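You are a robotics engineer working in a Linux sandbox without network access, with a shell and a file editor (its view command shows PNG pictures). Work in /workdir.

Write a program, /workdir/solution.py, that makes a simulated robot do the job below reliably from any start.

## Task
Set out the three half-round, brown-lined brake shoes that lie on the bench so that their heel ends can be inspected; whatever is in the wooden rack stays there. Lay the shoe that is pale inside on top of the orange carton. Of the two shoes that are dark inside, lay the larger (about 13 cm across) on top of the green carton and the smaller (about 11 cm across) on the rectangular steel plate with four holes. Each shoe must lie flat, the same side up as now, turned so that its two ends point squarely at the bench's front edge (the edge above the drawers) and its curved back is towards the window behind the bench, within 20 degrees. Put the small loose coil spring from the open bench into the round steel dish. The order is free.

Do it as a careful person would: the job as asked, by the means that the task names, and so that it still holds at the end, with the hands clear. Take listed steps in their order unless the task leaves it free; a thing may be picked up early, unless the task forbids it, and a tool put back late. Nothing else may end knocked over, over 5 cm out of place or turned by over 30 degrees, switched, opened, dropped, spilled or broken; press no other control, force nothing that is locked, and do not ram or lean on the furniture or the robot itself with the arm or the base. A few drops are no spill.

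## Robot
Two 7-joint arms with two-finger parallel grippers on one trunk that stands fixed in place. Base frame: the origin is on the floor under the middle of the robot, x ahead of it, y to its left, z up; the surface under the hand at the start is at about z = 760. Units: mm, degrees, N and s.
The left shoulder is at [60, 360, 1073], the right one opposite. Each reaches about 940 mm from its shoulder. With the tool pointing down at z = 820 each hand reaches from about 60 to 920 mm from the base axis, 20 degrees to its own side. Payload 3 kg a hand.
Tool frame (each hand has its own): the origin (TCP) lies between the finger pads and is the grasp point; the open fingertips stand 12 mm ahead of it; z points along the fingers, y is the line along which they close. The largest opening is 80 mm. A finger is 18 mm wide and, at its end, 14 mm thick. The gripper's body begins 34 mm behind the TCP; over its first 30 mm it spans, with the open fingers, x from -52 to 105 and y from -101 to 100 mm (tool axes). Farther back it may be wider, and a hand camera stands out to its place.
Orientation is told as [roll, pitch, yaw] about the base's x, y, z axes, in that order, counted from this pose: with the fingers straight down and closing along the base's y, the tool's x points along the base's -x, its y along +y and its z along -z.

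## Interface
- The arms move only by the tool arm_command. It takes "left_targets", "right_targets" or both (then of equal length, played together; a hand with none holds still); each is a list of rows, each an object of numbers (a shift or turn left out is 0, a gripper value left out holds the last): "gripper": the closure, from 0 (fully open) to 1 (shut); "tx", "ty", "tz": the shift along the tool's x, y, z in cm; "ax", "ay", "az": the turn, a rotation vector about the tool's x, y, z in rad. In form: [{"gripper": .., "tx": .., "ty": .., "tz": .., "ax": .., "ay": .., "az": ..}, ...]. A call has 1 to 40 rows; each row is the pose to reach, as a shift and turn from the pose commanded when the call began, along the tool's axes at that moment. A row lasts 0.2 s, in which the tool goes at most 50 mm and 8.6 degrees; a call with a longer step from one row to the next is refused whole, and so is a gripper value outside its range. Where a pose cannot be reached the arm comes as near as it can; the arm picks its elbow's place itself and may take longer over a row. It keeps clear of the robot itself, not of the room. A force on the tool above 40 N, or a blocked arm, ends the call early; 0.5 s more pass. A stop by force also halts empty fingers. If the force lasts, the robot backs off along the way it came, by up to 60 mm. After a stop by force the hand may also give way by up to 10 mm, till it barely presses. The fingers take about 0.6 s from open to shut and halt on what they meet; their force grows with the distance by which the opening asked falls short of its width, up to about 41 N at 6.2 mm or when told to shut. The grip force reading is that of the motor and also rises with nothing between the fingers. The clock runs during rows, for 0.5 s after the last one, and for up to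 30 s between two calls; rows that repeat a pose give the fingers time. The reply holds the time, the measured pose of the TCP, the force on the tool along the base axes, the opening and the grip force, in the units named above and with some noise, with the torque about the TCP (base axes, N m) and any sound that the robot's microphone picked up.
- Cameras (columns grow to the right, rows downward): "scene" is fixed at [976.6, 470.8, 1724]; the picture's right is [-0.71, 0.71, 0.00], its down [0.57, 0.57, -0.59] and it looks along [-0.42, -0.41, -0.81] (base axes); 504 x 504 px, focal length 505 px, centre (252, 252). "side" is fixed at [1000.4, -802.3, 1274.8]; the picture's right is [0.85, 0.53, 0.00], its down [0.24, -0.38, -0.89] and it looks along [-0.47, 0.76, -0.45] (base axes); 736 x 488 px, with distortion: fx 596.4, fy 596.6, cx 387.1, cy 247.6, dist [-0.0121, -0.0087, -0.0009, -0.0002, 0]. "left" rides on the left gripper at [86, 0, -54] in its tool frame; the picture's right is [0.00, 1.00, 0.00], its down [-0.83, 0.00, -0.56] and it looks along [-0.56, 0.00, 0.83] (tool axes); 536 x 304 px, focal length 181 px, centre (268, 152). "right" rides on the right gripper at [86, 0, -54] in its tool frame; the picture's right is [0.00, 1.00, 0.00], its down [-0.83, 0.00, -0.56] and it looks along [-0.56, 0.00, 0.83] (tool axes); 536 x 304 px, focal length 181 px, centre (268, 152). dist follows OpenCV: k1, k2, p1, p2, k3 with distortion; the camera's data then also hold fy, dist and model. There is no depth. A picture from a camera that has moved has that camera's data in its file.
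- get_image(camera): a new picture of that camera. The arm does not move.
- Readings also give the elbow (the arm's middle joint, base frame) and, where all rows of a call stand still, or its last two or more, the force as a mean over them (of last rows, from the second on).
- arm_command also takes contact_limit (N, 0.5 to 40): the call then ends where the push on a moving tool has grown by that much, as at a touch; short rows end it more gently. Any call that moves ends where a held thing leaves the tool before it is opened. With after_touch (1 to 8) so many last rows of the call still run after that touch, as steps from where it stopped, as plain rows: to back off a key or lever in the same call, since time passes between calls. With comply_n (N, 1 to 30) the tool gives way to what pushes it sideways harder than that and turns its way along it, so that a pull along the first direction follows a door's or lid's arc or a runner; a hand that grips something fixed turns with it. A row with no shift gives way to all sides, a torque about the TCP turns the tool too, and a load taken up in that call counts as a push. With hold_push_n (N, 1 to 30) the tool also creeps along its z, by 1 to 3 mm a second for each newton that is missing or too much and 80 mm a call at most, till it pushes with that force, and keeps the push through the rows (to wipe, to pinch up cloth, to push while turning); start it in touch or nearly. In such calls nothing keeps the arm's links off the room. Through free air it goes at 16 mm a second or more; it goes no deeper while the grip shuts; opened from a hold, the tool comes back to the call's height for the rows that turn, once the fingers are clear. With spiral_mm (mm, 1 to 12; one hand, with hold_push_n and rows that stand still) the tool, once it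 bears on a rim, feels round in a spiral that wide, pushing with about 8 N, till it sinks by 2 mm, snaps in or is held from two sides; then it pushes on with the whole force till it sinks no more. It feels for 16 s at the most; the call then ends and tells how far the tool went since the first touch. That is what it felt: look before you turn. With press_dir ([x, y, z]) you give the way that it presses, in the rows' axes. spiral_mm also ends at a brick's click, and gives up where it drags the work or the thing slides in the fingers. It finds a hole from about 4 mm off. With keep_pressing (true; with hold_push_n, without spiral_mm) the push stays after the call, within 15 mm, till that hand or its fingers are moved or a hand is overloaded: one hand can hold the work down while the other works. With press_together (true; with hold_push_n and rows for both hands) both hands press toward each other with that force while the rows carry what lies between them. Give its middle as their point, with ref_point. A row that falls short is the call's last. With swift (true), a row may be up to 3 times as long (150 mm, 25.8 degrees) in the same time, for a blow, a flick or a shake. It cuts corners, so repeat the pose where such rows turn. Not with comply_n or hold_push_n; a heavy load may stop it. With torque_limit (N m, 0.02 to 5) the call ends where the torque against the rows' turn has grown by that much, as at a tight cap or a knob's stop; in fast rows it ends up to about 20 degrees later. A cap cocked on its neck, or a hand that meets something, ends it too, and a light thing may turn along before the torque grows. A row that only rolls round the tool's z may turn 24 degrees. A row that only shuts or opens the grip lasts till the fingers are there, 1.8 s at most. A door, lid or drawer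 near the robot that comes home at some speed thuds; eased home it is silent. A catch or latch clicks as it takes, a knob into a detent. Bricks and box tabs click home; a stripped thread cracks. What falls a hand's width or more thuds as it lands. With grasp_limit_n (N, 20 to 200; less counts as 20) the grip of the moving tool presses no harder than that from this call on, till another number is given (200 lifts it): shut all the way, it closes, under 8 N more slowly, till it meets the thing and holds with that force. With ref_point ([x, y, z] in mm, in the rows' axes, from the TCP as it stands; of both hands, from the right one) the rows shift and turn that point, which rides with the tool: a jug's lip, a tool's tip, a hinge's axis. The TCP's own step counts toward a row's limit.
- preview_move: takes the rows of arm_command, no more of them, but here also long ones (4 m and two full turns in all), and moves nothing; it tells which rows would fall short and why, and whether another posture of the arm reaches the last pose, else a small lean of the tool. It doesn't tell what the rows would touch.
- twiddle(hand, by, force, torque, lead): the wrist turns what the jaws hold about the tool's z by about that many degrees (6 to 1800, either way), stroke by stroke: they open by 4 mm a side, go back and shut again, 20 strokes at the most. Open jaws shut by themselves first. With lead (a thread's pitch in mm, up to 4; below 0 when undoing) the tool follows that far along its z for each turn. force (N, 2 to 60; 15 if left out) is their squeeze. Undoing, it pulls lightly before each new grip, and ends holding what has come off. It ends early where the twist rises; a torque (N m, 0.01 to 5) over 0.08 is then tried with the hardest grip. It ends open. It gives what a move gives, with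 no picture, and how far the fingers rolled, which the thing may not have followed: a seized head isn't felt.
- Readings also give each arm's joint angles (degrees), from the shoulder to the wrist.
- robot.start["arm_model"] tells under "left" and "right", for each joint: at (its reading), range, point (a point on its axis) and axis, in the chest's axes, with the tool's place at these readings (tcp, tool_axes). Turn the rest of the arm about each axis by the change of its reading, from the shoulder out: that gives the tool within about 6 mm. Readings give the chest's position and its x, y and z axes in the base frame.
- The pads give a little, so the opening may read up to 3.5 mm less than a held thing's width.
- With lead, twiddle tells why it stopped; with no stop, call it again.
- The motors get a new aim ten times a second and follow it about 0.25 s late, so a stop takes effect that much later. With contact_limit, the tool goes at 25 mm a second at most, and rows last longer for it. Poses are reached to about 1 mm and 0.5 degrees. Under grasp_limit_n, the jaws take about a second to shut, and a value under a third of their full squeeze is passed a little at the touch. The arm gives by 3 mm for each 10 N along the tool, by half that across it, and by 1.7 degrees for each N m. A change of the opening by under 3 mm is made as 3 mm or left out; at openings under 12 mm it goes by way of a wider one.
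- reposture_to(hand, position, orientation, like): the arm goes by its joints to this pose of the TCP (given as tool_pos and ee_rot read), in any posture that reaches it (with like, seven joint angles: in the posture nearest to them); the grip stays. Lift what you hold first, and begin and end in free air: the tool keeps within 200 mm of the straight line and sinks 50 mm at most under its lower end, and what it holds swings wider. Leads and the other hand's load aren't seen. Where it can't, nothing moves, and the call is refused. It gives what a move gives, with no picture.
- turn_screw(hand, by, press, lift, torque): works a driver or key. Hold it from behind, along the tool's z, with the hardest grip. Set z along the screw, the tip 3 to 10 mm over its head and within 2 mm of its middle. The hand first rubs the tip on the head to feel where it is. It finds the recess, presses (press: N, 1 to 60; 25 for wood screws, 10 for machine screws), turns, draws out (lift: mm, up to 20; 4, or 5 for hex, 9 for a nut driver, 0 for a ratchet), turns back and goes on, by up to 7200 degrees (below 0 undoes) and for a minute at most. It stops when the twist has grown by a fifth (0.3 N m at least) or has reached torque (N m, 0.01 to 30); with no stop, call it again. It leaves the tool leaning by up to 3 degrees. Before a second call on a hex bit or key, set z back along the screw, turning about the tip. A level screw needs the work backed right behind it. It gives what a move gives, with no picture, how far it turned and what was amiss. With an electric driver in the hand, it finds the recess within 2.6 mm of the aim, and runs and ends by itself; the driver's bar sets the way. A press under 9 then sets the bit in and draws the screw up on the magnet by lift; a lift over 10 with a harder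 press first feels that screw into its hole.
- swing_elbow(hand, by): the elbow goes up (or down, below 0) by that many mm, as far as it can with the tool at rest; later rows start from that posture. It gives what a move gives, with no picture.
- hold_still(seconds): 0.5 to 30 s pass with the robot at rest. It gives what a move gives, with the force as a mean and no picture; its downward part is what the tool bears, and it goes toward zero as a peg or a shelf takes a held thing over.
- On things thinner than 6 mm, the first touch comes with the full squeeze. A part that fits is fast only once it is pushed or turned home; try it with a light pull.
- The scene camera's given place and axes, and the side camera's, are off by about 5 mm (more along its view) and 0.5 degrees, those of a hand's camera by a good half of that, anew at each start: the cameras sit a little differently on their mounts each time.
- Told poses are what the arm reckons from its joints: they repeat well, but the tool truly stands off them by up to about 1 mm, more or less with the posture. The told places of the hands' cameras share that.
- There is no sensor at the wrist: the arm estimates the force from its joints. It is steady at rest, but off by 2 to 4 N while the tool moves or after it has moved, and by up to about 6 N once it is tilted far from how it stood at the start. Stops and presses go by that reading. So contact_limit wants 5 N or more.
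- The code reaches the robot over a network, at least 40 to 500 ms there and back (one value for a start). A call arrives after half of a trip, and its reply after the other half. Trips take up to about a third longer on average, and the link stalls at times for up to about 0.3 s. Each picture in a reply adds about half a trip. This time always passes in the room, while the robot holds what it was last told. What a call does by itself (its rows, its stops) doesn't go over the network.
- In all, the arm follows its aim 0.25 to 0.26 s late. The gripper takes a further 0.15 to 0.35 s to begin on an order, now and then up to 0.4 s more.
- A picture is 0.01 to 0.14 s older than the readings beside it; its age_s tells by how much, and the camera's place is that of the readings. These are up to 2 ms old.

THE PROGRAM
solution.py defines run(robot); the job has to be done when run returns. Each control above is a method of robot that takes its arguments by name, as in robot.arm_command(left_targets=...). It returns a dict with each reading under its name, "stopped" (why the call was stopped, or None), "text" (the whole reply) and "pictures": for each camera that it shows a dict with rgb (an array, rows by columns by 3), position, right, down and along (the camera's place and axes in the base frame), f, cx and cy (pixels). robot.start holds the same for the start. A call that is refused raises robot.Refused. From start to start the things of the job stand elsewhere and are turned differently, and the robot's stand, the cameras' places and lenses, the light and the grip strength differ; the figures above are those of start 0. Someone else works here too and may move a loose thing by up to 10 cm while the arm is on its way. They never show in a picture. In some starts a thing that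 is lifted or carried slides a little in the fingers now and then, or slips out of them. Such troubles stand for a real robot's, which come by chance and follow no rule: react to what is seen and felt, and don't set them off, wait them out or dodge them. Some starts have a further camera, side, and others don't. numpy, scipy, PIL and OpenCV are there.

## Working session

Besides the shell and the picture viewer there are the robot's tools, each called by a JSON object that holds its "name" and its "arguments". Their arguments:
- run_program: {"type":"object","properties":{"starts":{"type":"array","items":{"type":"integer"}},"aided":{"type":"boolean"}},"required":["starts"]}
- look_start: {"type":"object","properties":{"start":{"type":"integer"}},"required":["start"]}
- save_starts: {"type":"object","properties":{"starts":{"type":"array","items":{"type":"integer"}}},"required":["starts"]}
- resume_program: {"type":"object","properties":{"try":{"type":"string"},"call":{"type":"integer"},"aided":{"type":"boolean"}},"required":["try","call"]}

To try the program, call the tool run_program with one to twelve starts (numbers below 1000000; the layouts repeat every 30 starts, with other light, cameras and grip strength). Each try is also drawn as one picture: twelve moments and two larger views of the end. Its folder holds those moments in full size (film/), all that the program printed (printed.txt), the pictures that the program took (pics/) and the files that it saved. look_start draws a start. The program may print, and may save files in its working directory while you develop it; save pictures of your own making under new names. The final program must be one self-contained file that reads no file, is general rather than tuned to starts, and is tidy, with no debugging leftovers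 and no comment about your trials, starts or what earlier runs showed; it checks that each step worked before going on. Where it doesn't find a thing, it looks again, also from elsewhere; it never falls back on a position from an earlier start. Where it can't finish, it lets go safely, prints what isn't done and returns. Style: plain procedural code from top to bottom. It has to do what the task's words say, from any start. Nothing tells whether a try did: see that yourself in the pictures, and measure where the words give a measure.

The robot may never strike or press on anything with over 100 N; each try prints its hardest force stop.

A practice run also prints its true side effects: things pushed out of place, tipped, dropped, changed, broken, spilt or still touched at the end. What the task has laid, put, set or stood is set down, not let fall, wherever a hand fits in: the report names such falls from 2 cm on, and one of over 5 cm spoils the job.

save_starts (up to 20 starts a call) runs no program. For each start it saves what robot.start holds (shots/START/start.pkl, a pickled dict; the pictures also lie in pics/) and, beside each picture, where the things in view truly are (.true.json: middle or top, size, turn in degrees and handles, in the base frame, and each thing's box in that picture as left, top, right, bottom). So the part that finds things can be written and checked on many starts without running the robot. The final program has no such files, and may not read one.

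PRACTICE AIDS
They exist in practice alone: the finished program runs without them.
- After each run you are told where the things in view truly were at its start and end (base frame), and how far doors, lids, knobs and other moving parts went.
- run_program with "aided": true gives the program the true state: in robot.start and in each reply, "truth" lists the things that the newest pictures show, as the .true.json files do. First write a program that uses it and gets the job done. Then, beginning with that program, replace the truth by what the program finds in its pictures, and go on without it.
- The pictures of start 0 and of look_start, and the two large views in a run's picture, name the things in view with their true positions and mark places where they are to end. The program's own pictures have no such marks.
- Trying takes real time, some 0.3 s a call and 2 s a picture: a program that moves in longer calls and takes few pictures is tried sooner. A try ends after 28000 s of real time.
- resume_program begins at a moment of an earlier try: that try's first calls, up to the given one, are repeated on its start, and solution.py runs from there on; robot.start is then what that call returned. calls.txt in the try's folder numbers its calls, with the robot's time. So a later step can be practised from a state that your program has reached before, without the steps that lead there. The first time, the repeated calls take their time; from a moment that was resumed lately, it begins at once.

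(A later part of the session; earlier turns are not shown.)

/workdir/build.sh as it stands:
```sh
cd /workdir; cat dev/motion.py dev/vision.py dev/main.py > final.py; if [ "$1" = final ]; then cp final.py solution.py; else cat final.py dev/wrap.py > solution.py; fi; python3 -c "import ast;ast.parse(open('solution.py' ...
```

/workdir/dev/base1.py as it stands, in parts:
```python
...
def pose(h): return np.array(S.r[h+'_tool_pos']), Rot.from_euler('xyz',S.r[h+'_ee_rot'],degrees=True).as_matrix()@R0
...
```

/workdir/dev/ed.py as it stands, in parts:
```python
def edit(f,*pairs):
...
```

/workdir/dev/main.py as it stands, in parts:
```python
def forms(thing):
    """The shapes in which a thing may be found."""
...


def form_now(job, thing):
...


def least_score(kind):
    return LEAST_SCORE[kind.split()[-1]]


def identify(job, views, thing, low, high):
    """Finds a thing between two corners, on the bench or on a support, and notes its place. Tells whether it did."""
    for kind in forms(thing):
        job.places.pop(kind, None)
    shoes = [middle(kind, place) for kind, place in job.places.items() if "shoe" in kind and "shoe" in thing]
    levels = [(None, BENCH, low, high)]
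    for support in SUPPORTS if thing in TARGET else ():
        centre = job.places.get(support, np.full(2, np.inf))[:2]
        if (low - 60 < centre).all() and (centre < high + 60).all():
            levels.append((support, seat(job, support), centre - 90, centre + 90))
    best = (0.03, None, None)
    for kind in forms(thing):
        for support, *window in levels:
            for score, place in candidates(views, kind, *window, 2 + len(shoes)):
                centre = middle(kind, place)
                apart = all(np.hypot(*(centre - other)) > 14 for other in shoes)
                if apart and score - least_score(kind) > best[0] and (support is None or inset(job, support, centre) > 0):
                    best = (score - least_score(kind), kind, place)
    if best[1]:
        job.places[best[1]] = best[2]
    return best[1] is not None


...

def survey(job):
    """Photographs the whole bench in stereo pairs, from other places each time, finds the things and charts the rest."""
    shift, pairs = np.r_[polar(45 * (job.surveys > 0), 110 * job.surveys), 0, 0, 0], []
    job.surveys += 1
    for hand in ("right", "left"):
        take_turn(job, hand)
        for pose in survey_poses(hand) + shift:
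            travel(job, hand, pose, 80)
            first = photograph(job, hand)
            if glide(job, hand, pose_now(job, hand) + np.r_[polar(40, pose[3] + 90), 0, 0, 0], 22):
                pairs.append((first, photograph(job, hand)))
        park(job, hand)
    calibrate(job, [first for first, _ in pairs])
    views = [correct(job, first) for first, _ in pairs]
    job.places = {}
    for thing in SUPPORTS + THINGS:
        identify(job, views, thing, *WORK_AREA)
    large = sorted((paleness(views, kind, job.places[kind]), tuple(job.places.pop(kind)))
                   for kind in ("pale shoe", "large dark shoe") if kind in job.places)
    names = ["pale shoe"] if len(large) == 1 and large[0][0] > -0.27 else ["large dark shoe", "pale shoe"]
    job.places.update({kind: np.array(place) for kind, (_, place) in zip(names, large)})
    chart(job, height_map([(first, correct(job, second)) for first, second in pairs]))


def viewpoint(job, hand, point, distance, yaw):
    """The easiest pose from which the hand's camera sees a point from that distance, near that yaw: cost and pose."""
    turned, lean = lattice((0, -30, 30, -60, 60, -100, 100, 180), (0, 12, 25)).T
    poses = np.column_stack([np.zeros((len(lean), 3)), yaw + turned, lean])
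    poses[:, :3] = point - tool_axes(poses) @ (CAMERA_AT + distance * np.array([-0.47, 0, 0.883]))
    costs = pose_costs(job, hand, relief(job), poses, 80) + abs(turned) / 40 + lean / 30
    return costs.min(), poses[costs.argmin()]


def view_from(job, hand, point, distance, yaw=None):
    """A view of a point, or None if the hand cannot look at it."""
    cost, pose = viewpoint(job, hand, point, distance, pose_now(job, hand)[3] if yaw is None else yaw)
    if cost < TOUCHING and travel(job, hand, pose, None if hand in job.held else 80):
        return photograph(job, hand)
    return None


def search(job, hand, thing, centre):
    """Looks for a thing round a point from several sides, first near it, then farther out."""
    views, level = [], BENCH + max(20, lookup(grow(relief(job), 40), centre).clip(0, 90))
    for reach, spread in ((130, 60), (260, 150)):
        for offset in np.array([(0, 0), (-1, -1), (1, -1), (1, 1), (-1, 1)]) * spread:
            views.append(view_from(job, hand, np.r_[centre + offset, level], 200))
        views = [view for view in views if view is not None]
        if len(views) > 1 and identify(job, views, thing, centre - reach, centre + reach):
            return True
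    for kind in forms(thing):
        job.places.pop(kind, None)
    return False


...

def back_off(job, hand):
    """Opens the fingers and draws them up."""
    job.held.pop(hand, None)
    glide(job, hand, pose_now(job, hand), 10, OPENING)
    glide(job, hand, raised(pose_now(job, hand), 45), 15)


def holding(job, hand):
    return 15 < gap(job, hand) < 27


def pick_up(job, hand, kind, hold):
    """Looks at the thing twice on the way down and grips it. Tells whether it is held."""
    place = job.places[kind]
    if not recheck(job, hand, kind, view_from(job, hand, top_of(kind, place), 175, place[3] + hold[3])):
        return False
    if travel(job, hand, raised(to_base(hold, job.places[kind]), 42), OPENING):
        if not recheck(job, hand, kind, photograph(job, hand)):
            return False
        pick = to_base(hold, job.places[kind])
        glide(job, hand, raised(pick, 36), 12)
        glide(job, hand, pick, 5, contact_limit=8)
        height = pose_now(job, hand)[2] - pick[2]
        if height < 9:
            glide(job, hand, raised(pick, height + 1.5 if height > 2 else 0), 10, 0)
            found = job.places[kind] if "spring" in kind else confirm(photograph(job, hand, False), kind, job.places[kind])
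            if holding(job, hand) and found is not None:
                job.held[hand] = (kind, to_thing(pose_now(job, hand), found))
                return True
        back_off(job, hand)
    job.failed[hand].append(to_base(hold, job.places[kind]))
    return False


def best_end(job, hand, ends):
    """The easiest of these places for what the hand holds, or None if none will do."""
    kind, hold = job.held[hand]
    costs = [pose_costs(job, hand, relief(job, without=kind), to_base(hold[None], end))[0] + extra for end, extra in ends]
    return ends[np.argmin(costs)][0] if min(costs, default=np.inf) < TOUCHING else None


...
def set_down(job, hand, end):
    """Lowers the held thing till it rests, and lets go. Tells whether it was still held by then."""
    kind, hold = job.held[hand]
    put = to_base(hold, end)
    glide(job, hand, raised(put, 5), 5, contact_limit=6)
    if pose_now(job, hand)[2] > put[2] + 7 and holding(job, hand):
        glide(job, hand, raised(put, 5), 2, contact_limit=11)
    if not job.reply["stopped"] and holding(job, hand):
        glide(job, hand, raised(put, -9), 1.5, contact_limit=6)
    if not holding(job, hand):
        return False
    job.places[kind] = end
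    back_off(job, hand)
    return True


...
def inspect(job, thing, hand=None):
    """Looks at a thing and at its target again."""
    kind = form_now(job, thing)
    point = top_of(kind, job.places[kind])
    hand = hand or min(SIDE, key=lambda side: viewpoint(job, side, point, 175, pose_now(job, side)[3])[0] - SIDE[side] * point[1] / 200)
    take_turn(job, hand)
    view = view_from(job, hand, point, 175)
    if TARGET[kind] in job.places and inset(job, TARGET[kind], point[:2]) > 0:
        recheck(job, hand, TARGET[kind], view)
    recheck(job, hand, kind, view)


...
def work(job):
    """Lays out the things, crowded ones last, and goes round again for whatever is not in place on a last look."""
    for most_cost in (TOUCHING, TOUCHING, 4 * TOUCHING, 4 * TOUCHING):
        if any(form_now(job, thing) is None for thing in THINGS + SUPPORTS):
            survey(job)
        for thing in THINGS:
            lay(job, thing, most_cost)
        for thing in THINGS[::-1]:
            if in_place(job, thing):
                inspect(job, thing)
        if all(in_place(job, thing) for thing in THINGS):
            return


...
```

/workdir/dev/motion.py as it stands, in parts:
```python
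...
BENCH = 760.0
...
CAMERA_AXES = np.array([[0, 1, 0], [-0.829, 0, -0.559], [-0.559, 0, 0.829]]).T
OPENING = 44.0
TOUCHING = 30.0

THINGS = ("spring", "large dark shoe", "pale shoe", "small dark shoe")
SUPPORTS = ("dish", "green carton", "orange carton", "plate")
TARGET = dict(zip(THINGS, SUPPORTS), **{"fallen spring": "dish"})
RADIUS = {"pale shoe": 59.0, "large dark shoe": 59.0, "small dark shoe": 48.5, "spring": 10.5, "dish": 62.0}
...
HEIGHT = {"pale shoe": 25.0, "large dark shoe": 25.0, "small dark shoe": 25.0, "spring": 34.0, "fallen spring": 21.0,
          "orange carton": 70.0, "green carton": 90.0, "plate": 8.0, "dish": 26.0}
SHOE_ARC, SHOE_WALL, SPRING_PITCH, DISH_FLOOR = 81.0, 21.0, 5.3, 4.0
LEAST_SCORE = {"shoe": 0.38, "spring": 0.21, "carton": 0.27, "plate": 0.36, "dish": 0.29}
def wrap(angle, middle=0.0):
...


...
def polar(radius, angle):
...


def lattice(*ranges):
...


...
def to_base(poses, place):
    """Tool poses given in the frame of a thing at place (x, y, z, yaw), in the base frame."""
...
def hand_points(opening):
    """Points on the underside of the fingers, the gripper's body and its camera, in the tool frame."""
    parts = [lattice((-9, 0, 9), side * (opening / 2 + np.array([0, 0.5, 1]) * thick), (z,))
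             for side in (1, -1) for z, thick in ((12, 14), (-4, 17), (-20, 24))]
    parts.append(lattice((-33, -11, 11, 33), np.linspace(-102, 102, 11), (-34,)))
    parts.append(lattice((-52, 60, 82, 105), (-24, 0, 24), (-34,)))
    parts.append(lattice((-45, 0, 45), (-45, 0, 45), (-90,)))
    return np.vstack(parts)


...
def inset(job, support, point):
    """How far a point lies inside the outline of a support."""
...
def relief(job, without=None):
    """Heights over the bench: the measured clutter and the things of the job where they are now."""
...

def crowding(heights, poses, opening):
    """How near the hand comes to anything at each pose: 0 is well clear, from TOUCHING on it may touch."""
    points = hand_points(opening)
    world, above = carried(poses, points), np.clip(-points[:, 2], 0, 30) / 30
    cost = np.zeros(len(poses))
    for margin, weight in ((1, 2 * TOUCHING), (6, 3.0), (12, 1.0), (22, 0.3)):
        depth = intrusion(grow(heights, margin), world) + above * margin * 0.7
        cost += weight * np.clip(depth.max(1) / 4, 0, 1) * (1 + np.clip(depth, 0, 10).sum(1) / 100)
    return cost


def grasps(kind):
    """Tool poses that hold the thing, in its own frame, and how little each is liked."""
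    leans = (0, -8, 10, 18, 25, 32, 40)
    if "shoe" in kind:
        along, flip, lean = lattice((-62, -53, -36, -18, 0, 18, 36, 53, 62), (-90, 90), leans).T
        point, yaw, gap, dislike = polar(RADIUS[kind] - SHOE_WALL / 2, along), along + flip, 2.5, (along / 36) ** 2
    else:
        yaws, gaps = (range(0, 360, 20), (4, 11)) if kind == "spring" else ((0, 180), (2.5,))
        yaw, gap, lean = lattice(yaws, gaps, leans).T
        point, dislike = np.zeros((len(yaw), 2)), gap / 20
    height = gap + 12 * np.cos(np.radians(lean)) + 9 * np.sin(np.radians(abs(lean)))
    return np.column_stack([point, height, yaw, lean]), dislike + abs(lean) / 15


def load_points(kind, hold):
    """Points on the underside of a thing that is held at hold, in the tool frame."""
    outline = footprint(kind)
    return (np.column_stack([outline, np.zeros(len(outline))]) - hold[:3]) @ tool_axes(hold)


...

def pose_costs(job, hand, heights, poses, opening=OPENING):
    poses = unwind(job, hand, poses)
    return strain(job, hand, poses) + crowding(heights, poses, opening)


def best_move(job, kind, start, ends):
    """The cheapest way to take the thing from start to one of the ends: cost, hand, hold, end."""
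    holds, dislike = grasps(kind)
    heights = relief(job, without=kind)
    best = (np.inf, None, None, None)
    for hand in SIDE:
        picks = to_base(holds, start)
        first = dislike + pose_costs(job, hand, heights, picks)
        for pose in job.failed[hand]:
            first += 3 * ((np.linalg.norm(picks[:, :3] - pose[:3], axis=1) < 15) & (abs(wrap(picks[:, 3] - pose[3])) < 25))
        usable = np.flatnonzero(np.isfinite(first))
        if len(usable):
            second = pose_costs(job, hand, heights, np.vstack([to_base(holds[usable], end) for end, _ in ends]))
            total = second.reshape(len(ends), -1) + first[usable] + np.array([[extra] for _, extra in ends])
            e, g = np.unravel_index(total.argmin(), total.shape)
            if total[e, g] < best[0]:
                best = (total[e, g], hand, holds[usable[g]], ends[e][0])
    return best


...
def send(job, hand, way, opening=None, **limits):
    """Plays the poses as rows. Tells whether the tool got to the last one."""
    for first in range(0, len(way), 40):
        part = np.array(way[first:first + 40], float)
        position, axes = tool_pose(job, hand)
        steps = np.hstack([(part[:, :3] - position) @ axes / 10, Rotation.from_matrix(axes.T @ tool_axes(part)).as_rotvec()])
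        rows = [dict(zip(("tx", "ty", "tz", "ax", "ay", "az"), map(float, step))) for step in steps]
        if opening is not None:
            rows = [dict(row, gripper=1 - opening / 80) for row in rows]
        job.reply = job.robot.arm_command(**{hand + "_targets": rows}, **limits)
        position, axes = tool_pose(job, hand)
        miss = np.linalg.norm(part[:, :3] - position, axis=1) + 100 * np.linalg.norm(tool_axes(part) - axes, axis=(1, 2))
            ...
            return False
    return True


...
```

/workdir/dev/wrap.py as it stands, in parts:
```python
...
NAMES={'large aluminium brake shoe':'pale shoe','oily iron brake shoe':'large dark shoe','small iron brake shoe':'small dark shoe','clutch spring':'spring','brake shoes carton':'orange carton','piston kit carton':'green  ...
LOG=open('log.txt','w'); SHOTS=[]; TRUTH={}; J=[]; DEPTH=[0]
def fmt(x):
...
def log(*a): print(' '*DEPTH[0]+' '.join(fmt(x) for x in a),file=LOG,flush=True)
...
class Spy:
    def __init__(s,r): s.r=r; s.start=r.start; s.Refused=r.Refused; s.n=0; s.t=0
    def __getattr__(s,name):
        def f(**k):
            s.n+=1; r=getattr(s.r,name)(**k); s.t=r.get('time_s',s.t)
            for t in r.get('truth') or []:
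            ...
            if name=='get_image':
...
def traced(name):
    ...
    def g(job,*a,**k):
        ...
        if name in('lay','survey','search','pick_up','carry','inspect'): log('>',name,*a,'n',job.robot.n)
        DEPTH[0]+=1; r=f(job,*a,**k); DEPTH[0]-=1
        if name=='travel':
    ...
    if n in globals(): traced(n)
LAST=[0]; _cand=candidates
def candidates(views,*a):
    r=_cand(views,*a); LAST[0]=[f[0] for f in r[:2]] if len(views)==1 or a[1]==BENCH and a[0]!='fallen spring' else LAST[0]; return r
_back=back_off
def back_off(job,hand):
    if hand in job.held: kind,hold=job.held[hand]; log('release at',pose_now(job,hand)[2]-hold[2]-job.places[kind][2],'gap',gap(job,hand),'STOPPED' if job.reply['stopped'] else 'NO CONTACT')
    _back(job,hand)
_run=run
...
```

```bash
cd /workdir && cat dev/ed.py build.sh dev/sum.py && python3 - <<'E'
import sys; sys.path.insert(0,'dev')
from ed import edit
edit('dev/motion.py',
('= 81.0, 21.0','= 85.0, 21.0'),
('OPENING = 44.0\n',''),
('''    parts.append(lattice((-33, -11''','''    parts.append(lattice((-9, 9), opening * np.array([-0.25, 0, 0.25]), (12,)))
    parts.append(lattice((-33, -11'''),
('''"""Points on the underside of the fingers, the gripper's body and its camera, in the tool frame."""''','''"""Points under the fingers, the room between them, the gripper's body and its camera, in the tool frame."""'''),
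('''        yaws, gaps = (range(0, 360, 20), (4, 11)) if kind == "spring" else ((0, 180), (2.5,))
        yaw, gap, lean = lattice(yaws, gaps, leans).T
        point, dislike = np.zeros((len(yaw), 2)), gap / 20
''','''        choices = (range(0, 360, 20), (4, 11), (0,)) if kind == "spring" else (range(0, 360, 90), (2.5,), (0, -5, 5))
        yaw, gap, aside, lean = lattice(*choices, leans).T
        point, dislike = polar(aside, yaw), gap / 20 + abs(aside) / 5
'''),
('''def load_points(kind, hold):''','''def opening_for(kind):
    return 58.0 if kind == "fallen spring" else 44.0


def grip_width(kind, hold):
    """The opening that the fingers show when nothing but the thing is between them."""
    if "shoe" in kind:
        return SHOE_WALL
    return (HEIGHT["spring"] if kind == "fallen spring" and hold[3] % 180 else 2 * RADIUS["spring"]) - 1.5


def load_points(kind, hold):'''),
('poses, opening=OPENING):','poses, opening):'),
('heights = relief(job, without=kind)\n    best =','heights, opening = relief(job, without=kind), opening_for(kind)\n    best ='),
('pose_costs(job, hand, heights, picks)','pose_costs(job, hand, heights, picks, opening)'),
('for end, _ in ends]))','for end, _ in ends]), opening)'),
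)
edit('dev/main.py',
('''    for kind in forms(thing):
        job.places.pop(kind, None)
    shoes =''','''    if thing in TARGET:
        forget(job, thing)
    shoes ='''),
('''def least_score(kind):''','''def forget(job, thing):
    for kind in forms(thing):
        job.places.pop(kind, None)


def least_score(kind):'''),
('''    job.places = {}
    for thing in SUPPORTS''','''    for thing in THINGS:
        forget(job, thing)
    for thing in SUPPORTS'''),
('''def viewpoint(job, hand, point, distance, yaw):
    """The easiest pose from which the hand's camera sees a point from that distance, near that yaw: cost and pose."""''',
'''def viewpoint(job, hand, point, distance, yaw, from_above=False):
    """The easiest pose from which the hand's camera sees a point from that distance, near that yaw: cost and pose."""'''),
('abs(turned) / 40 + lean / 30','abs(turned) / 40 + ((25 - lean) / 12 if from_above else lean / 30)'),
('''def view_from(job, hand, point, distance, yaw=None):''','''def view_from(job, hand, point, distance, yaw=None, from_above=False):'''),
('if yaw is None else yaw)','if yaw is None else yaw, from_above)'),
('''    """Looks for a thing round a point from several sides, first near it, then farther out."""
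''','''    """Looks for a thing round a point from several sides, first near it, then farther out. Notes its target if that is near."""
    target = job.places.get(TARGET.get(thing), np.full(2, np.inf))[:2]
'''),
('level], 200))','level], 200, from_above=True))'),
('''        if len(views) > 1 and identify(job, views, thing, centre - reach, centre + reach):
            return True
    for kind in forms(thing):
        job.places.pop(kind, None)
''','''        if len(views) > 1 and np.hypot(*(target - centre)) < 60 + reach:
            identify(job, views, TARGET[thing], target - 110, target + 110)
        if len(views) > 1 and identify(job, views, thing, centre - reach, centre + reach):
            return True
    forget(job, thing)
'''),
('def back_off(job, hand):','def back_off(job, hand, kind):'),
('10, OPENING)','10, opening_for(kind))'),
('return 15 < gap(job, hand) < 27','return gap(job, hand) > 15'),
('42), OPENING):','42), opening_for(kind)):'),
('if holding(job, hand) and found is not None:','if abs(gap(job, hand) - grip_width(kind, hold)) < 3.5 and found is not None:'),
('''                return True
        back_off(job, hand)''','''                return True
        back_off(job, hand, kind)'''),
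('''    job.places[kind] = end
    back_off(job, hand)''','''    job.places[kind] = end
    back_off(job, hand, kind)'''),
('''    costs = [pose_costs(job, hand, relief(job, without=kind), to_base(hold[None], end))[0] + extra for end, extra in ends]''',
'''    heights = relief(job, without=kind)
    costs = [pose_costs(job, hand, heights, to_base(hold[None], end), opening_for(kind))[0] + extra for end, extra in ends]'''),
('''    """Looks at a thing and at its target again."""''','''    """Looks at a thing again, and at its target if that is too low to tell by the thing's height."""'''),
('''    if TARGET[kind] in job.places and inset(job, TARGET[kind], point[:2]) > 0:''','''    if "carton" not in TARGET[kind] and TARGET[kind] in job.places and inset(job, TARGET[kind], point[:2]) > 0:'''),
('''        if any(form_now(job, thing) is None for thing in THINGS + SUPPORTS):
            survey(job)
''','''        survey(job)
'''),
)
edit('dev/wrap.py',
('def back_off(job,hand):','def back_off(job,hand,kind):'),('    _back(job,hand)','    _back(job,hand,kind)'),
("            s.n+=1; r=getattr(s.r,name)(**k)","""            if name=='arm_command' and s.cut is not None:
                key=[a for a in k if 'targets' in a][0]; rows=k[key]; j=int(s.cut*len(rows)); s.cut=None
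                s.r.arm_command(**{key:[dict(a,gripper=1-(gap(J[0],key[:-8])+10)/80) if i>=j else a for i,a in enumerate(rows[:j+3])]})
                r=dict(s.r.arm_command(**{key:[dict(gripper=1)]*2})); r['stopped']='INJECTED drop'; s.n+=2; log('STOP',s.n,'INJECTED',j,len(rows),np.array(r[key[:-8]+'_tool_pos'])); return r
            s.n+=1; r=getattr(s.r,name)(**k)"""),
("s.n=0; s.t=0","s.n=0; s.t=0; s.cut=None; s.dropped=[]; s.rng=np.random.default_rng(int(r.start['pictures']['left']['rgb'].sum()))"),
("        DEPTH[0]+=1;","""        if name=='travel' and a[0] in job.held and sys._getframe(1).f_code.co_name=='carry':
            thing=forms(job.held[a[0]][0])[0]
            if job.robot.dropped.count(thing)<INJECT.get(thing,0): job.robot.dropped.append(thing); job.robot.cut=job.robot.rng.uniform(0,0.85)
        DEPTH[0]+=1;"""),
("LOG=open","INJECT={}\nLOG=open"),
("LAST[0]=[f[0] for f in r[:2]] if len(views)==1 or a[1]==BENCH and a[0]!='fallen spring' else LAST[0]; return r","LAST[0]=LAST[0]+[r[0][0]]; return r"),
("LAST=[0];","LAST=[[]];"),
("        DEPTH[0]+=1;","        if name in('recheck','identify'): LAST[0]=[]\n        DEPTH[0]+=1;"),
)
E
cat > inj.sh <<'E'
bash build.sh; sed -i "s/^INJECT={}/INJECT=$1/" solution.py
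E
bash inj.sh "{'spring':2,'large dark shoe':1,'pale shoe':1,'small dark shoe':1}"; grep -n "^INJECT" solution.py; python3 -m pyflakes final.py 2>&1 | head
```

```text
def edit(f,*pairs):
    s=open('/workdir/dev/'+f).read()
    for p in pairs:
        if len(p)==2:
            assert s.count(p[0])==1,(s.count(p[0]),p[0]); s=s.replace(*p)
        else:
            i=s.index(p[0]); j=s.index(p[1],i) if p[1] else len(s); s=s[:i]+p[2]+s[j:]
    open('/workdir/dev/'+f,'w').write(s)
cd /workdir; cat dev/motion.py dev/vision.py dev/main.py > final.py; if [ "$1" = final ]; then cp final.py solution.py; else cat final.py dev/wrap.py > solution.py; fi; python3 -c "import ast;ast.parse(open('solution.py').read())"; wc -l solution.py
import sys,re,glob,numpy as np
T={'pale shoe':'orange carton','large dark shoe':'green carton','small dark shoe':'plate','spring':'dish'}; R={'pale shoe':59,'large dark shoe':59,'small dark shoe':48.5}
v='-v' in sys.argv
for f in sorted(glob.glob(f'/workdir/runs/{sys.argv[1]}_start*/log.txt'),key=lambda f:int(re.findall(r'start(\d+)',f)[0])):
    L=open(f).read().splitlines(); txt='\n'.join(L); end=[l for l in L if l.startswith('END')]; out=[]
    if end:
        P={k:np.array(x.split(),float) for k,x in re.findall(r'\(([a-z ]+) \[([^\]]*)\]\)',end[0])}
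        for k,t in T.items():
            if k in P and t in P:
                p=P[k]; c=p[:2]+R.get(k,0)*.56*np.array([np.cos(np.radians(p[3])),np.sin(np.radians(p[3]))])
                out.append(f"{np.hypot(*(c-P[t][:2])):.0f}mm"+(f"/{p[3]:.0f}d" if k in R else '')+(f" TILT{p[4]:.0f}" if p[4]>3 else ''))
    print(re.findall(r'start(\d+)',f)[0],end[0].split()[1] if end else 'NOEND',*out,'| picks',txt.count('< pick_up True'),'nopick',txt.count('< pick_up False'),'slips',txt.count('held thing left'),'search',txt.count('> search'),'failed',txt.count('< search False'),'surveys',txt.count('> survey'),'repost',txt.count('reposture'),'maxcost',max([float(x) for x in re.findall(r'plan \((\S+)',txt)]+[0]),open(f.replace('log','printed')).read().strip()[:200])
    for l in L:
        e=re.search(r'recheck.* True .*err \[([^\]]*)\]',l); r=re.search(r'release at (\S+)',l)
        if ('STOP ' in l and 'held thing' not in l) or 'SHORT' in l or 'Traceback' in l or 'Error' in l or 'NO CONTACT' in l or 'put_aside' in l or (r and abs(float(r[1]))>3) or (e and (abs(np.array(e[1].split(),float))>[5,5,3,9]).any()) or v and re.search('STOP |recheck.*False|search',l): print('   ',l.strip()[:175])
1034 solution.py
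python3.13: No module named pyflakesTraceback (most recent call last):
  File "<stdin>", line 3, in <module>
  File "/workdir/dev/ed.py", line 2, in edit
    s=open('/workdir/dev/'+f).read()
      ~~~~^^^^^^^^^^^^^^^^^^^
FileNotFoundError: [Errno 2] No such file or directory: '/workdir/dev/dev/motion.py'
```

```bash
cd /workdir && d=$(ls -dt /tmp/bash_jobs.$UID/* | sed -n 2p); ls $d; grep -l "grip_width" /tmp/bash_jobs.$UID/*/* 2>/dev/null | head
```

```text
build.sh
dev
final.py
inj.sh
pics
runs
shots
solution.py
start0
```

```bash
cd /workdir && python3 - <<'E'
import sys; sys.path.insert(0,'dev')
from ed import edit
edit('motion.py',
('= 81.0, 21.0','= 85.0, 21.0'),
('OPENING = 44.0\n',''),
('''    parts.append(lattice((-33, -11''','''    parts.append(lattice((-9, 9), opening * np.array([-0.25, 0, 0.25]), (12,)))
    parts.append(lattice((-33, -11'''),
('''"""Points on the underside of the fingers, the gripper's body and its camera, in the tool frame."""''','''"""Points under the fingers, the room between them, the gripper's body and its camera, in the tool frame."""'''),
('''        yaws, gaps = (range(0, 360, 20), (4, 11)) if kind == "spring" else ((0, 180), (2.5,))
        yaw, gap, lean = lattice(yaws, gaps, leans).T
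        point, dislike = np.zeros((len(yaw), 2)), gap / 20
''','''        choices = (range(0, 360, 20), (4, 11), (0,)) if kind == "spring" else (range(0, 360, 90), (2.5,), (0, -5, 5))
        yaw, gap, aside, lean = lattice(*choices, leans).T
        point, dislike = polar(aside, yaw), gap / 20 + abs(aside) / 5
'''),
('''def load_points(kind, hold):''','''def opening_for(kind):
    return 58.0 if kind == "fallen spring" else 44.0


def grip_width(kind, hold):
    """The opening that the fingers show when nothing but the thing is between them."""
    if "shoe" in kind:
        return SHOE_WALL
    return (HEIGHT["spring"] if kind == "fallen spring" and hold[3] % 180 else 2 * RADIUS["spring"]) - 1.5


def load_points(kind, hold):'''),
('poses, opening=OPENING):','poses, opening):'),
('heights = relief(job, without=kind)\n    best =','heights, opening = relief(job, without=kind), opening_for(kind)\n    best ='),
('pose_costs(job, hand, heights, picks)','pose_costs(job, hand, heights, picks, opening)'),
('for end, _ in ends]))','for end, _ in ends]), opening)'),
)
edit('main.py',
('''    for kind in forms(thing):
        job.places.pop(kind, None)
    shoes =''','''    if thing in TARGET:
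        forget(job, thing)
    shoes ='''),
('''    job.places = {}
    for thing in SUPPORTS''','''    for thing in THINGS:
        forget(job, thing)
    for thing in SUPPORTS'''),
('def viewpoint(job, hand, point, distance, yaw):','def viewpoint(job, hand, point, distance, yaw, from_above=False):'),
('abs(turned) / 40 + lean / 30','abs(turned) / 40 + ((25 - lean) / 12 if from_above else lean / 30)'),
('''def view_from(job, hand, point, distance, yaw=None):''','''def view_from(job, hand, point, distance, yaw=None, from_above=False):'''),
('if yaw is None else yaw)','if yaw is None else yaw, from_above)'),
('''    """Looks for a thing round a point from several sides, first near it, then farther out."""
''','''    """Looks for a thing round a point from several sides, first near it, then farther out. Notes its target if that is near."""
    target = job.places.get(TARGET.get(thing), np.full(2, np.inf))[:2]
'''),
('level], 200))','level], 200, from_above=True))'),
('''        if len(views) > 1 and identify(job, views, thing, centre - reach, centre + reach):
            return True
    for kind in forms(thing):
        job.places.pop(kind, None)
''','''        if len(views) > 1 and np.hypot(*(target - centre)) < 60 + reach:
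            identify(job, views, TARGET[thing], target - 110, target + 110)
        if len(views) > 1 and identify(job, views, thing, centre - reach, centre + reach):
            return True
    forget(job, thing)
'''),
('''def least_score(kind):''','''def forget(job, thing):
    for kind in forms(thing):
        job.places.pop(kind, None)


def least_score(kind):'''),
('def back_off(job, hand):','def back_off(job, hand, kind):'),
('10, OPENING)','10, opening_for(kind))'),
('return 15 < gap(job, hand) < 27','return gap(job, hand) > 15'),
('42), OPENING):','42), opening_for(kind)):'),
('if holding(job, hand) and found is not None:','if abs(gap(job, hand) - grip_width(kind, hold)) < 3.5 and found is not None:'),
('''                return True
        back_off(job, hand)''','''                return True
        back_off(job, hand, kind)'''),
('''    job.places[kind] = end
    back_off(job, hand)''','''    job.places[kind] = end
    back_off(job, hand, kind)'''),
('''    costs = [pose_costs(job, hand, relief(job, without=kind), to_base(hold[None], end))[0] + extra for end, extra in ends]''',
'''    heights = relief(job, without=kind)
    costs = [pose_costs(job, hand, heights, to_base(hold[None], end), opening_for(kind))[0] + extra for end, extra in ends]'''),
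('''    """Looks at a thing and at its target again."""''','''    """Looks at a thing again, and at its target if that is too low to tell by the thing's height."""'''),
('''    if TARGET[kind] in job.places and inset(job, TARGET[kind], point[:2]) > 0:''','''    if "carton" not in TARGET[kind] and TARGET[kind] in job.places and inset(job, TARGET[kind], point[:2]) > 0:'''),
('''        if any(form_now(job, thing) is None for thing in THINGS + SUPPORTS):
            survey(job)
''','''        survey(job)
'''),
)
edit('wrap.py',
('def back_off(job,hand):','def back_off(job,hand,kind):'),('    _back(job,hand)','    _back(job,hand,kind)'),
("            s.n+=1; r=getattr(s.r,name)(**k)","""            if name=='arm_command' and s.cut is not None:
                key=[a for a in k if 'targets' in a][0]; rows=k[key]; j=int(s.cut*len(rows)); s.cut=None
                s.r.arm_command(**{key:[dict(a,gripper=1-(gap(J[0],key[:-8])+10)/80) if i>=j else a for i,a in enumerate(rows[:j+3])]})
                r=dict(s.r.arm_command(**{key:[dict(gripper=1)]*2})); r['stopped']='INJECTED drop'; s.n+=2; log('STOP',s.n,'INJECTED',j,len(rows),np.array(r[key[:-8]+'_tool_pos'])); return r
            s.n+=1; r=getattr(s.r,name)(**k)"""),
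("s.n=0; s.t=0","s.n=0; s.t=0; s.cut=None; s.dropped=[]; s.rng=np.random.default_rng(int(r.start['pictures']['left']['rgb'].sum()))"),
("        DEPTH[0]+=1;","""        if name=='travel' and a[0] in job.held and sys._getframe(1).f_code.co_name=='carry':
            thing=forms(job.held[a[0]][0])[0]
            if job.robot.dropped.count(thing)<INJECT.get(thing,0): job.robot.dropped.append(thing); job.robot.cut=job.robot.rng.uniform(0,0.85)
        if name in('recheck','identify'): LAST[0]=[]
        DEPTH[0]+=1;"""),
("LOG=open","INJECT={}\nLOG=open"),
("LAST[0]=[f[0] for f in r[:2]] if len(views)==1 or a[1]==BENCH and a[0]!='fallen spring' else LAST[0]; return r","LAST[0]=LAST[0]+[r[0][0]]; return r"),
("LAST=[0];","LAST=[[]];"),
)
E
bash inj.sh "{'spring':2,'large dark shoe':1,'pale shoe':1,'small dark shoe':1}"; grep -n "^INJECT" solution.py; grep -n OPENING final.py
```

```text
1062 solution.py
993:INJECT={'spring':2,'large dark shoe':1,'pale shoe':1,'small dark shoe':1}
```

{"name": "run_program", "arguments": {"starts": [3,4,5,7,8,10], "aided": true}}

```text
start 3: the program ran to its end; ended at 483 s after 373 calls; force stops 0; side effects: clutch spring was dropped, not set down; clutch spring was let fall 5 cm into its place; picture: runs/009_start3/film.png
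truly, at the start (base frame, mm): large aluminium brake shoe middle [612.0, 131.0, 772.0], turned 27.0 degrees; brake shoes carton middle [577.0, -432.0, 795.0], turned 96.0 degrees; oily iron brake shoe middle [640.0, -18.0, 772.0], turned 83.0 degrees; piston kit carton middle [682.0, -239.0, 805.0], turned 1.0 degrees; small iron brake shoe middle [644.0, 396.0, 772.0], turned 35.0 degrees; sump plate middle [773.0, 125.0, 764.0], turned -16.0 degrees; clutch spring middle [644.0, 319.0, 777.0], turned -73.0 degrees; steel parts dish middle [820.0, 290.0, 773.0], turned -90.0 degrees; dark oily rag middle [836.0, 497.0, 770.0], its own corners [[799.0, 543.0, 769.0], [812.0, 454.0, 760.0], [921.0, 444.0, 760.0], [901.0, 538.0, 760.0]], 56% lying open; thrust plate middle [800.0, -190.0, 763.0], turned -90.0 degrees; short black screwdriver middle [919.0, 414.0, 771.0], turned 21.0 degrees; drive sprocket middle [820.0, -70.0, 764.0], turned -90.0 degrees
truly, at the end (base frame, mm): large aluminium brake shoe middle [572.0, -431.0, 842.0], turned -90.0 degrees; brake shoes carton middle [577.0, -432.0, 795.0], turned 96.0 degrees; oily iron brake shoe middle [679.0, -238.0, 862.0], turned -90.0 degrees; piston kit carton middle [682.0, -239.0, 805.0], turned 1.0 degrees; small iron brake shoe middle [770.0, 120.0, 780.0], turned -91.0 degrees; sump plate middle [773.0, 125.0, 764.0], turned -16.0 degrees; clutch spring middle [808.0, 292.0, 774.0], turned -67.0 degrees; steel parts dish middle [820.0, 290.0, 773.0], turned -90.0 degrees; alternator pulley middle [497.0, 866.0, 878.0], turned to -0.0 degrees (shut 0.0, open 360.0); alternator middle [508.0, 870.0, 812.0], turned -68.0 degrees
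truly, parts that move: alternator pulley turns from 0 (shut) to 360 (open) degrees: -0 at the start, -0 to -0 on the way, -0 at the end; degreaser spray bottle trigger turns from 0 (shut) to 20 (open) degrees: -0 at the start, -0 to -0 on the way, -0 at the end; carton flap turns from 0 (shut) to 150 (open) degrees: -0 at the start, -0 to -0 on the way, -0 at the end; right cupboard door turns from 0 (shut) to 100 (open) degrees: 0 at the start, 0 to 0 on the way, 0 at the end; top drawer slides from 0 (shut) to 340 (open) mm: 0 at the start, 0 to 0 on the way, 0 at the end

start 4: the program ran to its end; ended at 486 s after 341 calls; force stops 0; side effects: none; picture: runs/009_start4/film.png
truly, at the start (base frame, mm): large aluminium brake shoe middle [589.0, 234.0, 772.0], turned -25.0 degrees; brake shoes carton middle [563.0, -442.0, 795.0], turned -55.0 degrees; oily iron brake shoe middle [585.0, -53.0, 772.0], turned 86.0 degrees; piston kit carton middle [769.0, -469.0, 805.0], turned 99.0 degrees; small iron brake shoe middle [572.0, 383.0, 772.0], turned -68.0 degrees; sump plate middle [754.0, 158.0, 764.0], turned -23.0 degrees; clutch spring middle [473.0, 262.0, 777.0], turned 165.0 degrees; steel parts dish middle [770.0, 290.0, 773.0], turned -90.0 degrees; thrust plate middle [750.0, -190.0, 763.0], turned -90.0 degrees; drive sprocket middle [770.0, -70.0, 764.0], turned -90.0 degrees; piston middle [790.0, 30.0, 782.0], turned -90.0 degrees; short black screwdriver middle [869.0, 414.0, 771.0], turned 21.0 degrees; dark oily rag middle [786.0, 497.0, 770.0], its own corners [[749.0, 543.0, 769.0], [761.0, 454.0, 760.0], [871.0, 445.0, 760.0], [851.0, 538.0, 760.0]], 56% lying open; grease tin middle [940.0, -310.0, 780.0],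 turned -90.0 degrees
truly, at the end (base frame, mm): large aluminium brake shoe middle [559.0, -442.0, 842.0], turned -91.0 degrees; brake shoes carton middle [563.0, -442.0, 795.0], turned -55.0 degrees; oily iron brake shoe middle [766.0, -468.0, 862.0], turned -90.0 degrees; piston kit carton middle [769.0, -469.0, 805.0], turned 99.0 degrees; small iron brake shoe middle [752.0, 154.0, 780.0], turned -92.0 degrees; sump plate middle [754.0, 158.0, 764.0], turned -22.0 degrees; clutch spring middle [770.0, 294.0, 774.0], turned 150.0 degrees; steel parts dish middle [770.0, 290.0, 773.0], turned -90.0 degrees; alternator pulley middle [447.0, 866.0, 878.0], turned to -0.0 degrees (shut 0.0, open 360.0); alternator middle [458.0, 870.0, 812.0], turned -68.0 degrees
truly, parts that move: alternator pulley turns from 0 (shut) to 360 (open) degrees: -0 at the start, -0 to -0 on the way, -0 at the end; degreaser spray bottle trigger turns from 0 (shut) to 20 (open) degrees: -0 at the start, -0 to -0 on the way, -0 at the end; carton flap turns from 0 (shut) to 150 (open) degrees: -0 at the start, -0 to -0 on the way, -0 at the end; right cupboard door turns from 0 (shut) to 100 (open) degrees: 0 at the start, 0 to 0 on the way, 0 at the end

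start 5: the program ran to its end; ended at 455 s after 308 calls; force stops 0; side effects: none; picture: runs/009_start5/film.png
truly, at the start (base frame, mm): large aluminium brake shoe middle [570.0, 250.0, 772.0], turned 1.0 degrees; brake shoes carton middle [513.0, -485.0, 795.0], turned 166.0 degrees; oily iron brake shoe middle [574.0, -73.0, 772.0], turned 69.0 degrees; piston kit carton middle [775.0, -531.0, 805.0], turned 177.0 degrees; small iron brake shoe middle [604.0, 374.0, 772.0], turned 151.0 degrees; sump plate middle [924.0, 257.0, 764.0], turned 176.0 degrees; clutch spring middle [697.0, 17.0, 777.0], turned -16.0 degrees; steel parts dish middle [731.0, 163.0, 773.0], turned 51.0 degrees; thrust plate middle [750.0, -190.0, 763.0], turned -90.0 degrees; piston middle [790.0, 30.0, 782.0], turned -90.0 degrees; drive sprocket middle [770.0, -70.0, 764.0], turned -90.0 degrees
truly, at the end (base frame, mm): large aluminium brake shoe middle [511.0, -484.0, 842.0], turned -88.0 degrees; brake shoes carton middle [513.0, -485.0, 795.0], turned 166.0 degrees; oily iron brake shoe middle [773.0, -531.0, 862.0], turned -90.0 degrees; piston kit carton middle [775.0, -531.0, 805.0], turned 177.0 degrees; small iron brake shoe middle [920.0, 259.0, 780.0], turned -93.0 degrees; sump plate middle [924.0, 257.0, 764.0], turned 176.0 degrees; clutch spring middle [730.0, 165.0, 781.0], turned 103.0 degrees; steel parts dish middle [731.0, 163.0, 773.0], turned 51.0 degrees
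truly, parts that move: degreaser spray bottle trigger turns from 0 (shut) to 20 (open) degrees: -0 at the start, -0 to -0 on the way, -0 at the end; carton flap turns from 0 (shut) to 150 (open) degrees: -0 at the start, -0 to -0 on the way, -0 at the end; top drawer slides from 0 (shut) to 340 (open) mm: 0 at the start, 0 to 0 on the way, 0 at the end; middle drawer slides from 0 (shut) to 340 (open) mm: 0 at the start, 0 to 0 on the way, 0 at the end; right cupboard door turns from 0 (shut) to 100 (open) degrees: 0 at the start, 0 to 0 on the way, 0 at the end

start 7: the program ran to its end; ended at 944 s after 657 calls; force stops 0; side effects: clutch spring on the floor; picture: runs/009_start7/film.png
truly, at the start (base frame, mm): large aluminium brake shoe middle [626.0, 209.0, 772.0], turned -141.0 degrees; brake shoes carton middle [533.0, -376.0, 795.0], turned 148.0 degrees; oily iron brake shoe middle [608.0, 66.0, 772.0], turned -50.0 degrees; piston kit carton middle [818.0, -320.0, 805.0], turned 95.0 degrees; small iron brake shoe middle [591.0, 434.0, 772.0], turned 110.0 degrees; sump plate middle [814.0, 184.0, 764.0], turned 31.0 degrees; clutch spring middle [471.0, 375.0, 777.0], turned -9.0 degrees; steel parts dish middle [779.0, 335.0, 773.0], turned 85.0 degrees; thrust plate middle [750.0, -140.0, 763.0], turned -90.0 degrees; drive sprocket middle [770.0, -20.0, 764.0], turned -90.0 degrees; piston middle [790.0, 80.0, 782.0], turned -90.0 degrees
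truly, at the end (base frame, mm): large aluminium brake shoe middle [528.0, -379.0, 842.0], turned -91.0 degrees; brake shoes carton middle [533.0, -376.0, 795.0], turned 148.0 degrees; oily iron brake shoe middle [816.0, -320.0, 862.0], turned -90.0 degrees; piston kit carton middle [818.0, -320.0, 805.0], turned 95.0 degrees; small iron brake shoe middle [812.0, 184.0, 780.0], turned -89.0 degrees; sump plate middle [814.0, 184.0, 764.0], turned 31.0 degrees; clutch spring middle [-233.0, 639.0, 10.0], turned 61.0 degrees; steel parts dish middle [779.0, 335.0, 773.0], turned 85.0 degrees
truly, parts that move: degreaser spray bottle trigger turns from 0 (shut) to 20 (open) degrees: -0 at the start, -0 to -0 on the way, -0 at the end; carton flap turns from 0 (shut) to 150 (open) degrees: -0 at the start, -0 to -0 on the way, -0 at the end; top drawer slides from 0 (shut) to 340 (open) mm: 0 at the start, 0 to 0 on the way, 0 at the end; middle drawer slides from 0 (shut) to 340 (open) mm: 0 at the start, 0 to 0 on the way, 0 at the end
Not done: the spring is not laid out on the dish.

start 8: the program ran to its end; ended at 544 s after 310 calls; force stops 0; side effects: clutch spring was let fall 4 cm into its place; picture: runs/009_start8/film.png
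truly, at the start (base frame, mm): large aluminium brake shoe middle [611.0, 215.0, 772.0], turned 17.0 degrees; brake shoes carton middle [640.0, -217.0, 795.0], turned 84.0 degrees; oily iron brake shoe middle [598.0, -40.0, 772.0], turned 173.0 degrees; piston kit carton middle [780.0, -522.0, 805.0], turned -138.0 degrees; small iron brake shoe middle [559.0, 328.0, 772.0], turned -43.0 degrees; sump plate middle [862.0, 170.0, 764.0], turned 1.0 degrees; clutch spring middle [704.0, -3.0, 777.0], turned 10.0 degrees; steel parts dish middle [770.0, 290.0, 773.0], turned -90.0 degrees; thrust plate middle [750.0, -190.0, 763.0], turned -90.0 degrees; drive sprocket middle [770.0, -70.0, 764.0], turned -90.0 degrees; short black screwdriver middle [869.0, 414.0, 771.0], turned 21.0 degrees; piston middle [790.0, 30.0, 782.0], turned -90.0 degrees; dark oily rag middle [786.0, 497.0, 770.0], its own corners [[749.0, 543.0, 769.0], [762.0, 454.0, 760.0], [871.0, 444.0, 760.0], [851.0, 538.0, 760.0]], 56% lying open
truly, at the end (base frame, mm): large aluminium brake shoe middle [639.0, -221.0, 842.0], turned -94.0 degrees; brake shoes carton middle [640.0, -217.0, 795.0], turned 84.0 degrees; oily iron brake shoe middle [776.0, -519.0, 862.0], turned -89.0 degrees; piston kit carton middle [780.0, -522.0, 805.0], turned -138.0 degrees; small iron brake shoe middle [863.0, 165.0, 780.0], turned -94.0 degrees; sump plate middle [862.0, 170.0, 764.0], turned 1.0 degrees; clutch spring middle [766.0, 274.0, 774.0], turned -42.0 degrees; steel parts dish middle [770.0, 290.0, 773.0], turned -90.0 degrees; alternator pulley middle [447.0, 866.0, 878.0], turned to -0.0 degrees (shut 0.0, open 360.0); alternator middle [458.0, 870.0, 812.0], turned -68.0 degrees
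truly, parts that move: alternator pulley turns from 0 (shut) to 360 (open) degrees: -0 at the start, -0 to -0 on the way, -0 at the end; degreaser spray bottle trigger turns from 0 (shut) to 20 (open) degrees: -0 at the start, -0 to -0 on the way, -0 at the end; carton flap turns from 0 (shut) to 150 (open) degrees: -0 at the start, -0 to -0 on the way, -0 at the end; top drawer slides from 0 (shut) to 340 (open) mm: 0 at the start, 0 to 0 on the way, 0 at the end

start 10: the program ran to its end; ended at 1583 s after 947 calls; force stops 0; side effects: brake shoe was dropped, not set down; large aluminium brake shoe was let fall 6 cm into its place; picture: runs/009_start10/film.png
truly, at the start (base frame, mm): large aluminium brake shoe middle [637.0, 231.0, 772.0], turned 89.0 degrees; brake shoes carton middle [605.0, -429.0, 795.0], turned 93.0 degrees; oily iron brake shoe middle [657.0, -19.0, 772.0], turned 172.0 degrees; piston kit carton middle [816.0, -543.0, 805.0], turned 112.0 degrees; small iron brake shoe middle [623.0, 364.0, 772.0], turned 118.0 degrees; sump plate middle [809.0, 147.0, 764.0], turned 2.0 degrees; clutch spring middle [787.0, 46.0, 777.0], turned 94.0 degrees; steel parts dish middle [820.0, 290.0, 773.0], turned -90.0 degrees; thrust plate middle [800.0, -190.0, 763.0], turned -90.0 degrees; piston middle [840.0, 30.0, 782.0], turned -90.0 degrees; short black screwdriver middle [919.0, 414.0, 771.0], turned 21.0 degrees; dark oily rag middle [836.0, 497.0, 770.0], its own corners [[799.0, 543.0, 769.0], [812.0, 454.0, 760.0], [921.0, 444.0, 760.0], [901.0, 538.0, 760.0]], 56% lying open; drive sprocket middle [820.0, -70.0, 764.0], turned -90.0 degrees
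truly, at the end (base frame, mm): large aluminium brake shoe middle [591.0, -341.0, 822.0], turned -139.0 degrees; brake shoes carton middle [605.0, -429.0, 795.0], turned 93.0 degrees; oily iron brake shoe middle [814.0, -543.0, 862.0], turned -91.0 degrees; piston kit carton middle [816.0, -543.0, 805.0], turned 112.0 degrees; small iron brake shoe middle [807.0, 148.0, 780.0], turned -92.0 degrees; sump plate middle [809.0, 147.0, 764.0], turned 2.0 degrees; clutch spring middle [819.0, 291.0, 781.0], turned 84.0 degrees; steel parts dish middle [820.0, 290.0, 773.0], turned -90.0 degrees; alternator middle [508.0, 870.0, 812.0], turned -68.0 degrees
truly, parts that move: alternator pulley turns from 0 (shut) to 360 (open) degrees: -0 at the start, -0 to -0 on the way, -0 at the end; degreaser spray bottle trigger turns from 0 (shut) to 20 (open) degrees: -0 at the start, -0 to -0 on the way, -0 at the end; carton flap turns from 0 (shut) to 150 (open) degrees: -0 at the start, -0 to -0 on the way, -0 at the end; top drawer slides from 0 (shut) to 340 (open) mm: 0 at the start, 0 to 0 on the way, 0 at the end; right cupboard door turns from 0 (shut) to 100 (open) degrees: 0 at the start, 0 to 0 on the way, 0 at the end
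Not done: the large dark shoe is not laid out on the green carton.
Not done: the pale shoe is not laid out on the orange carton.
```

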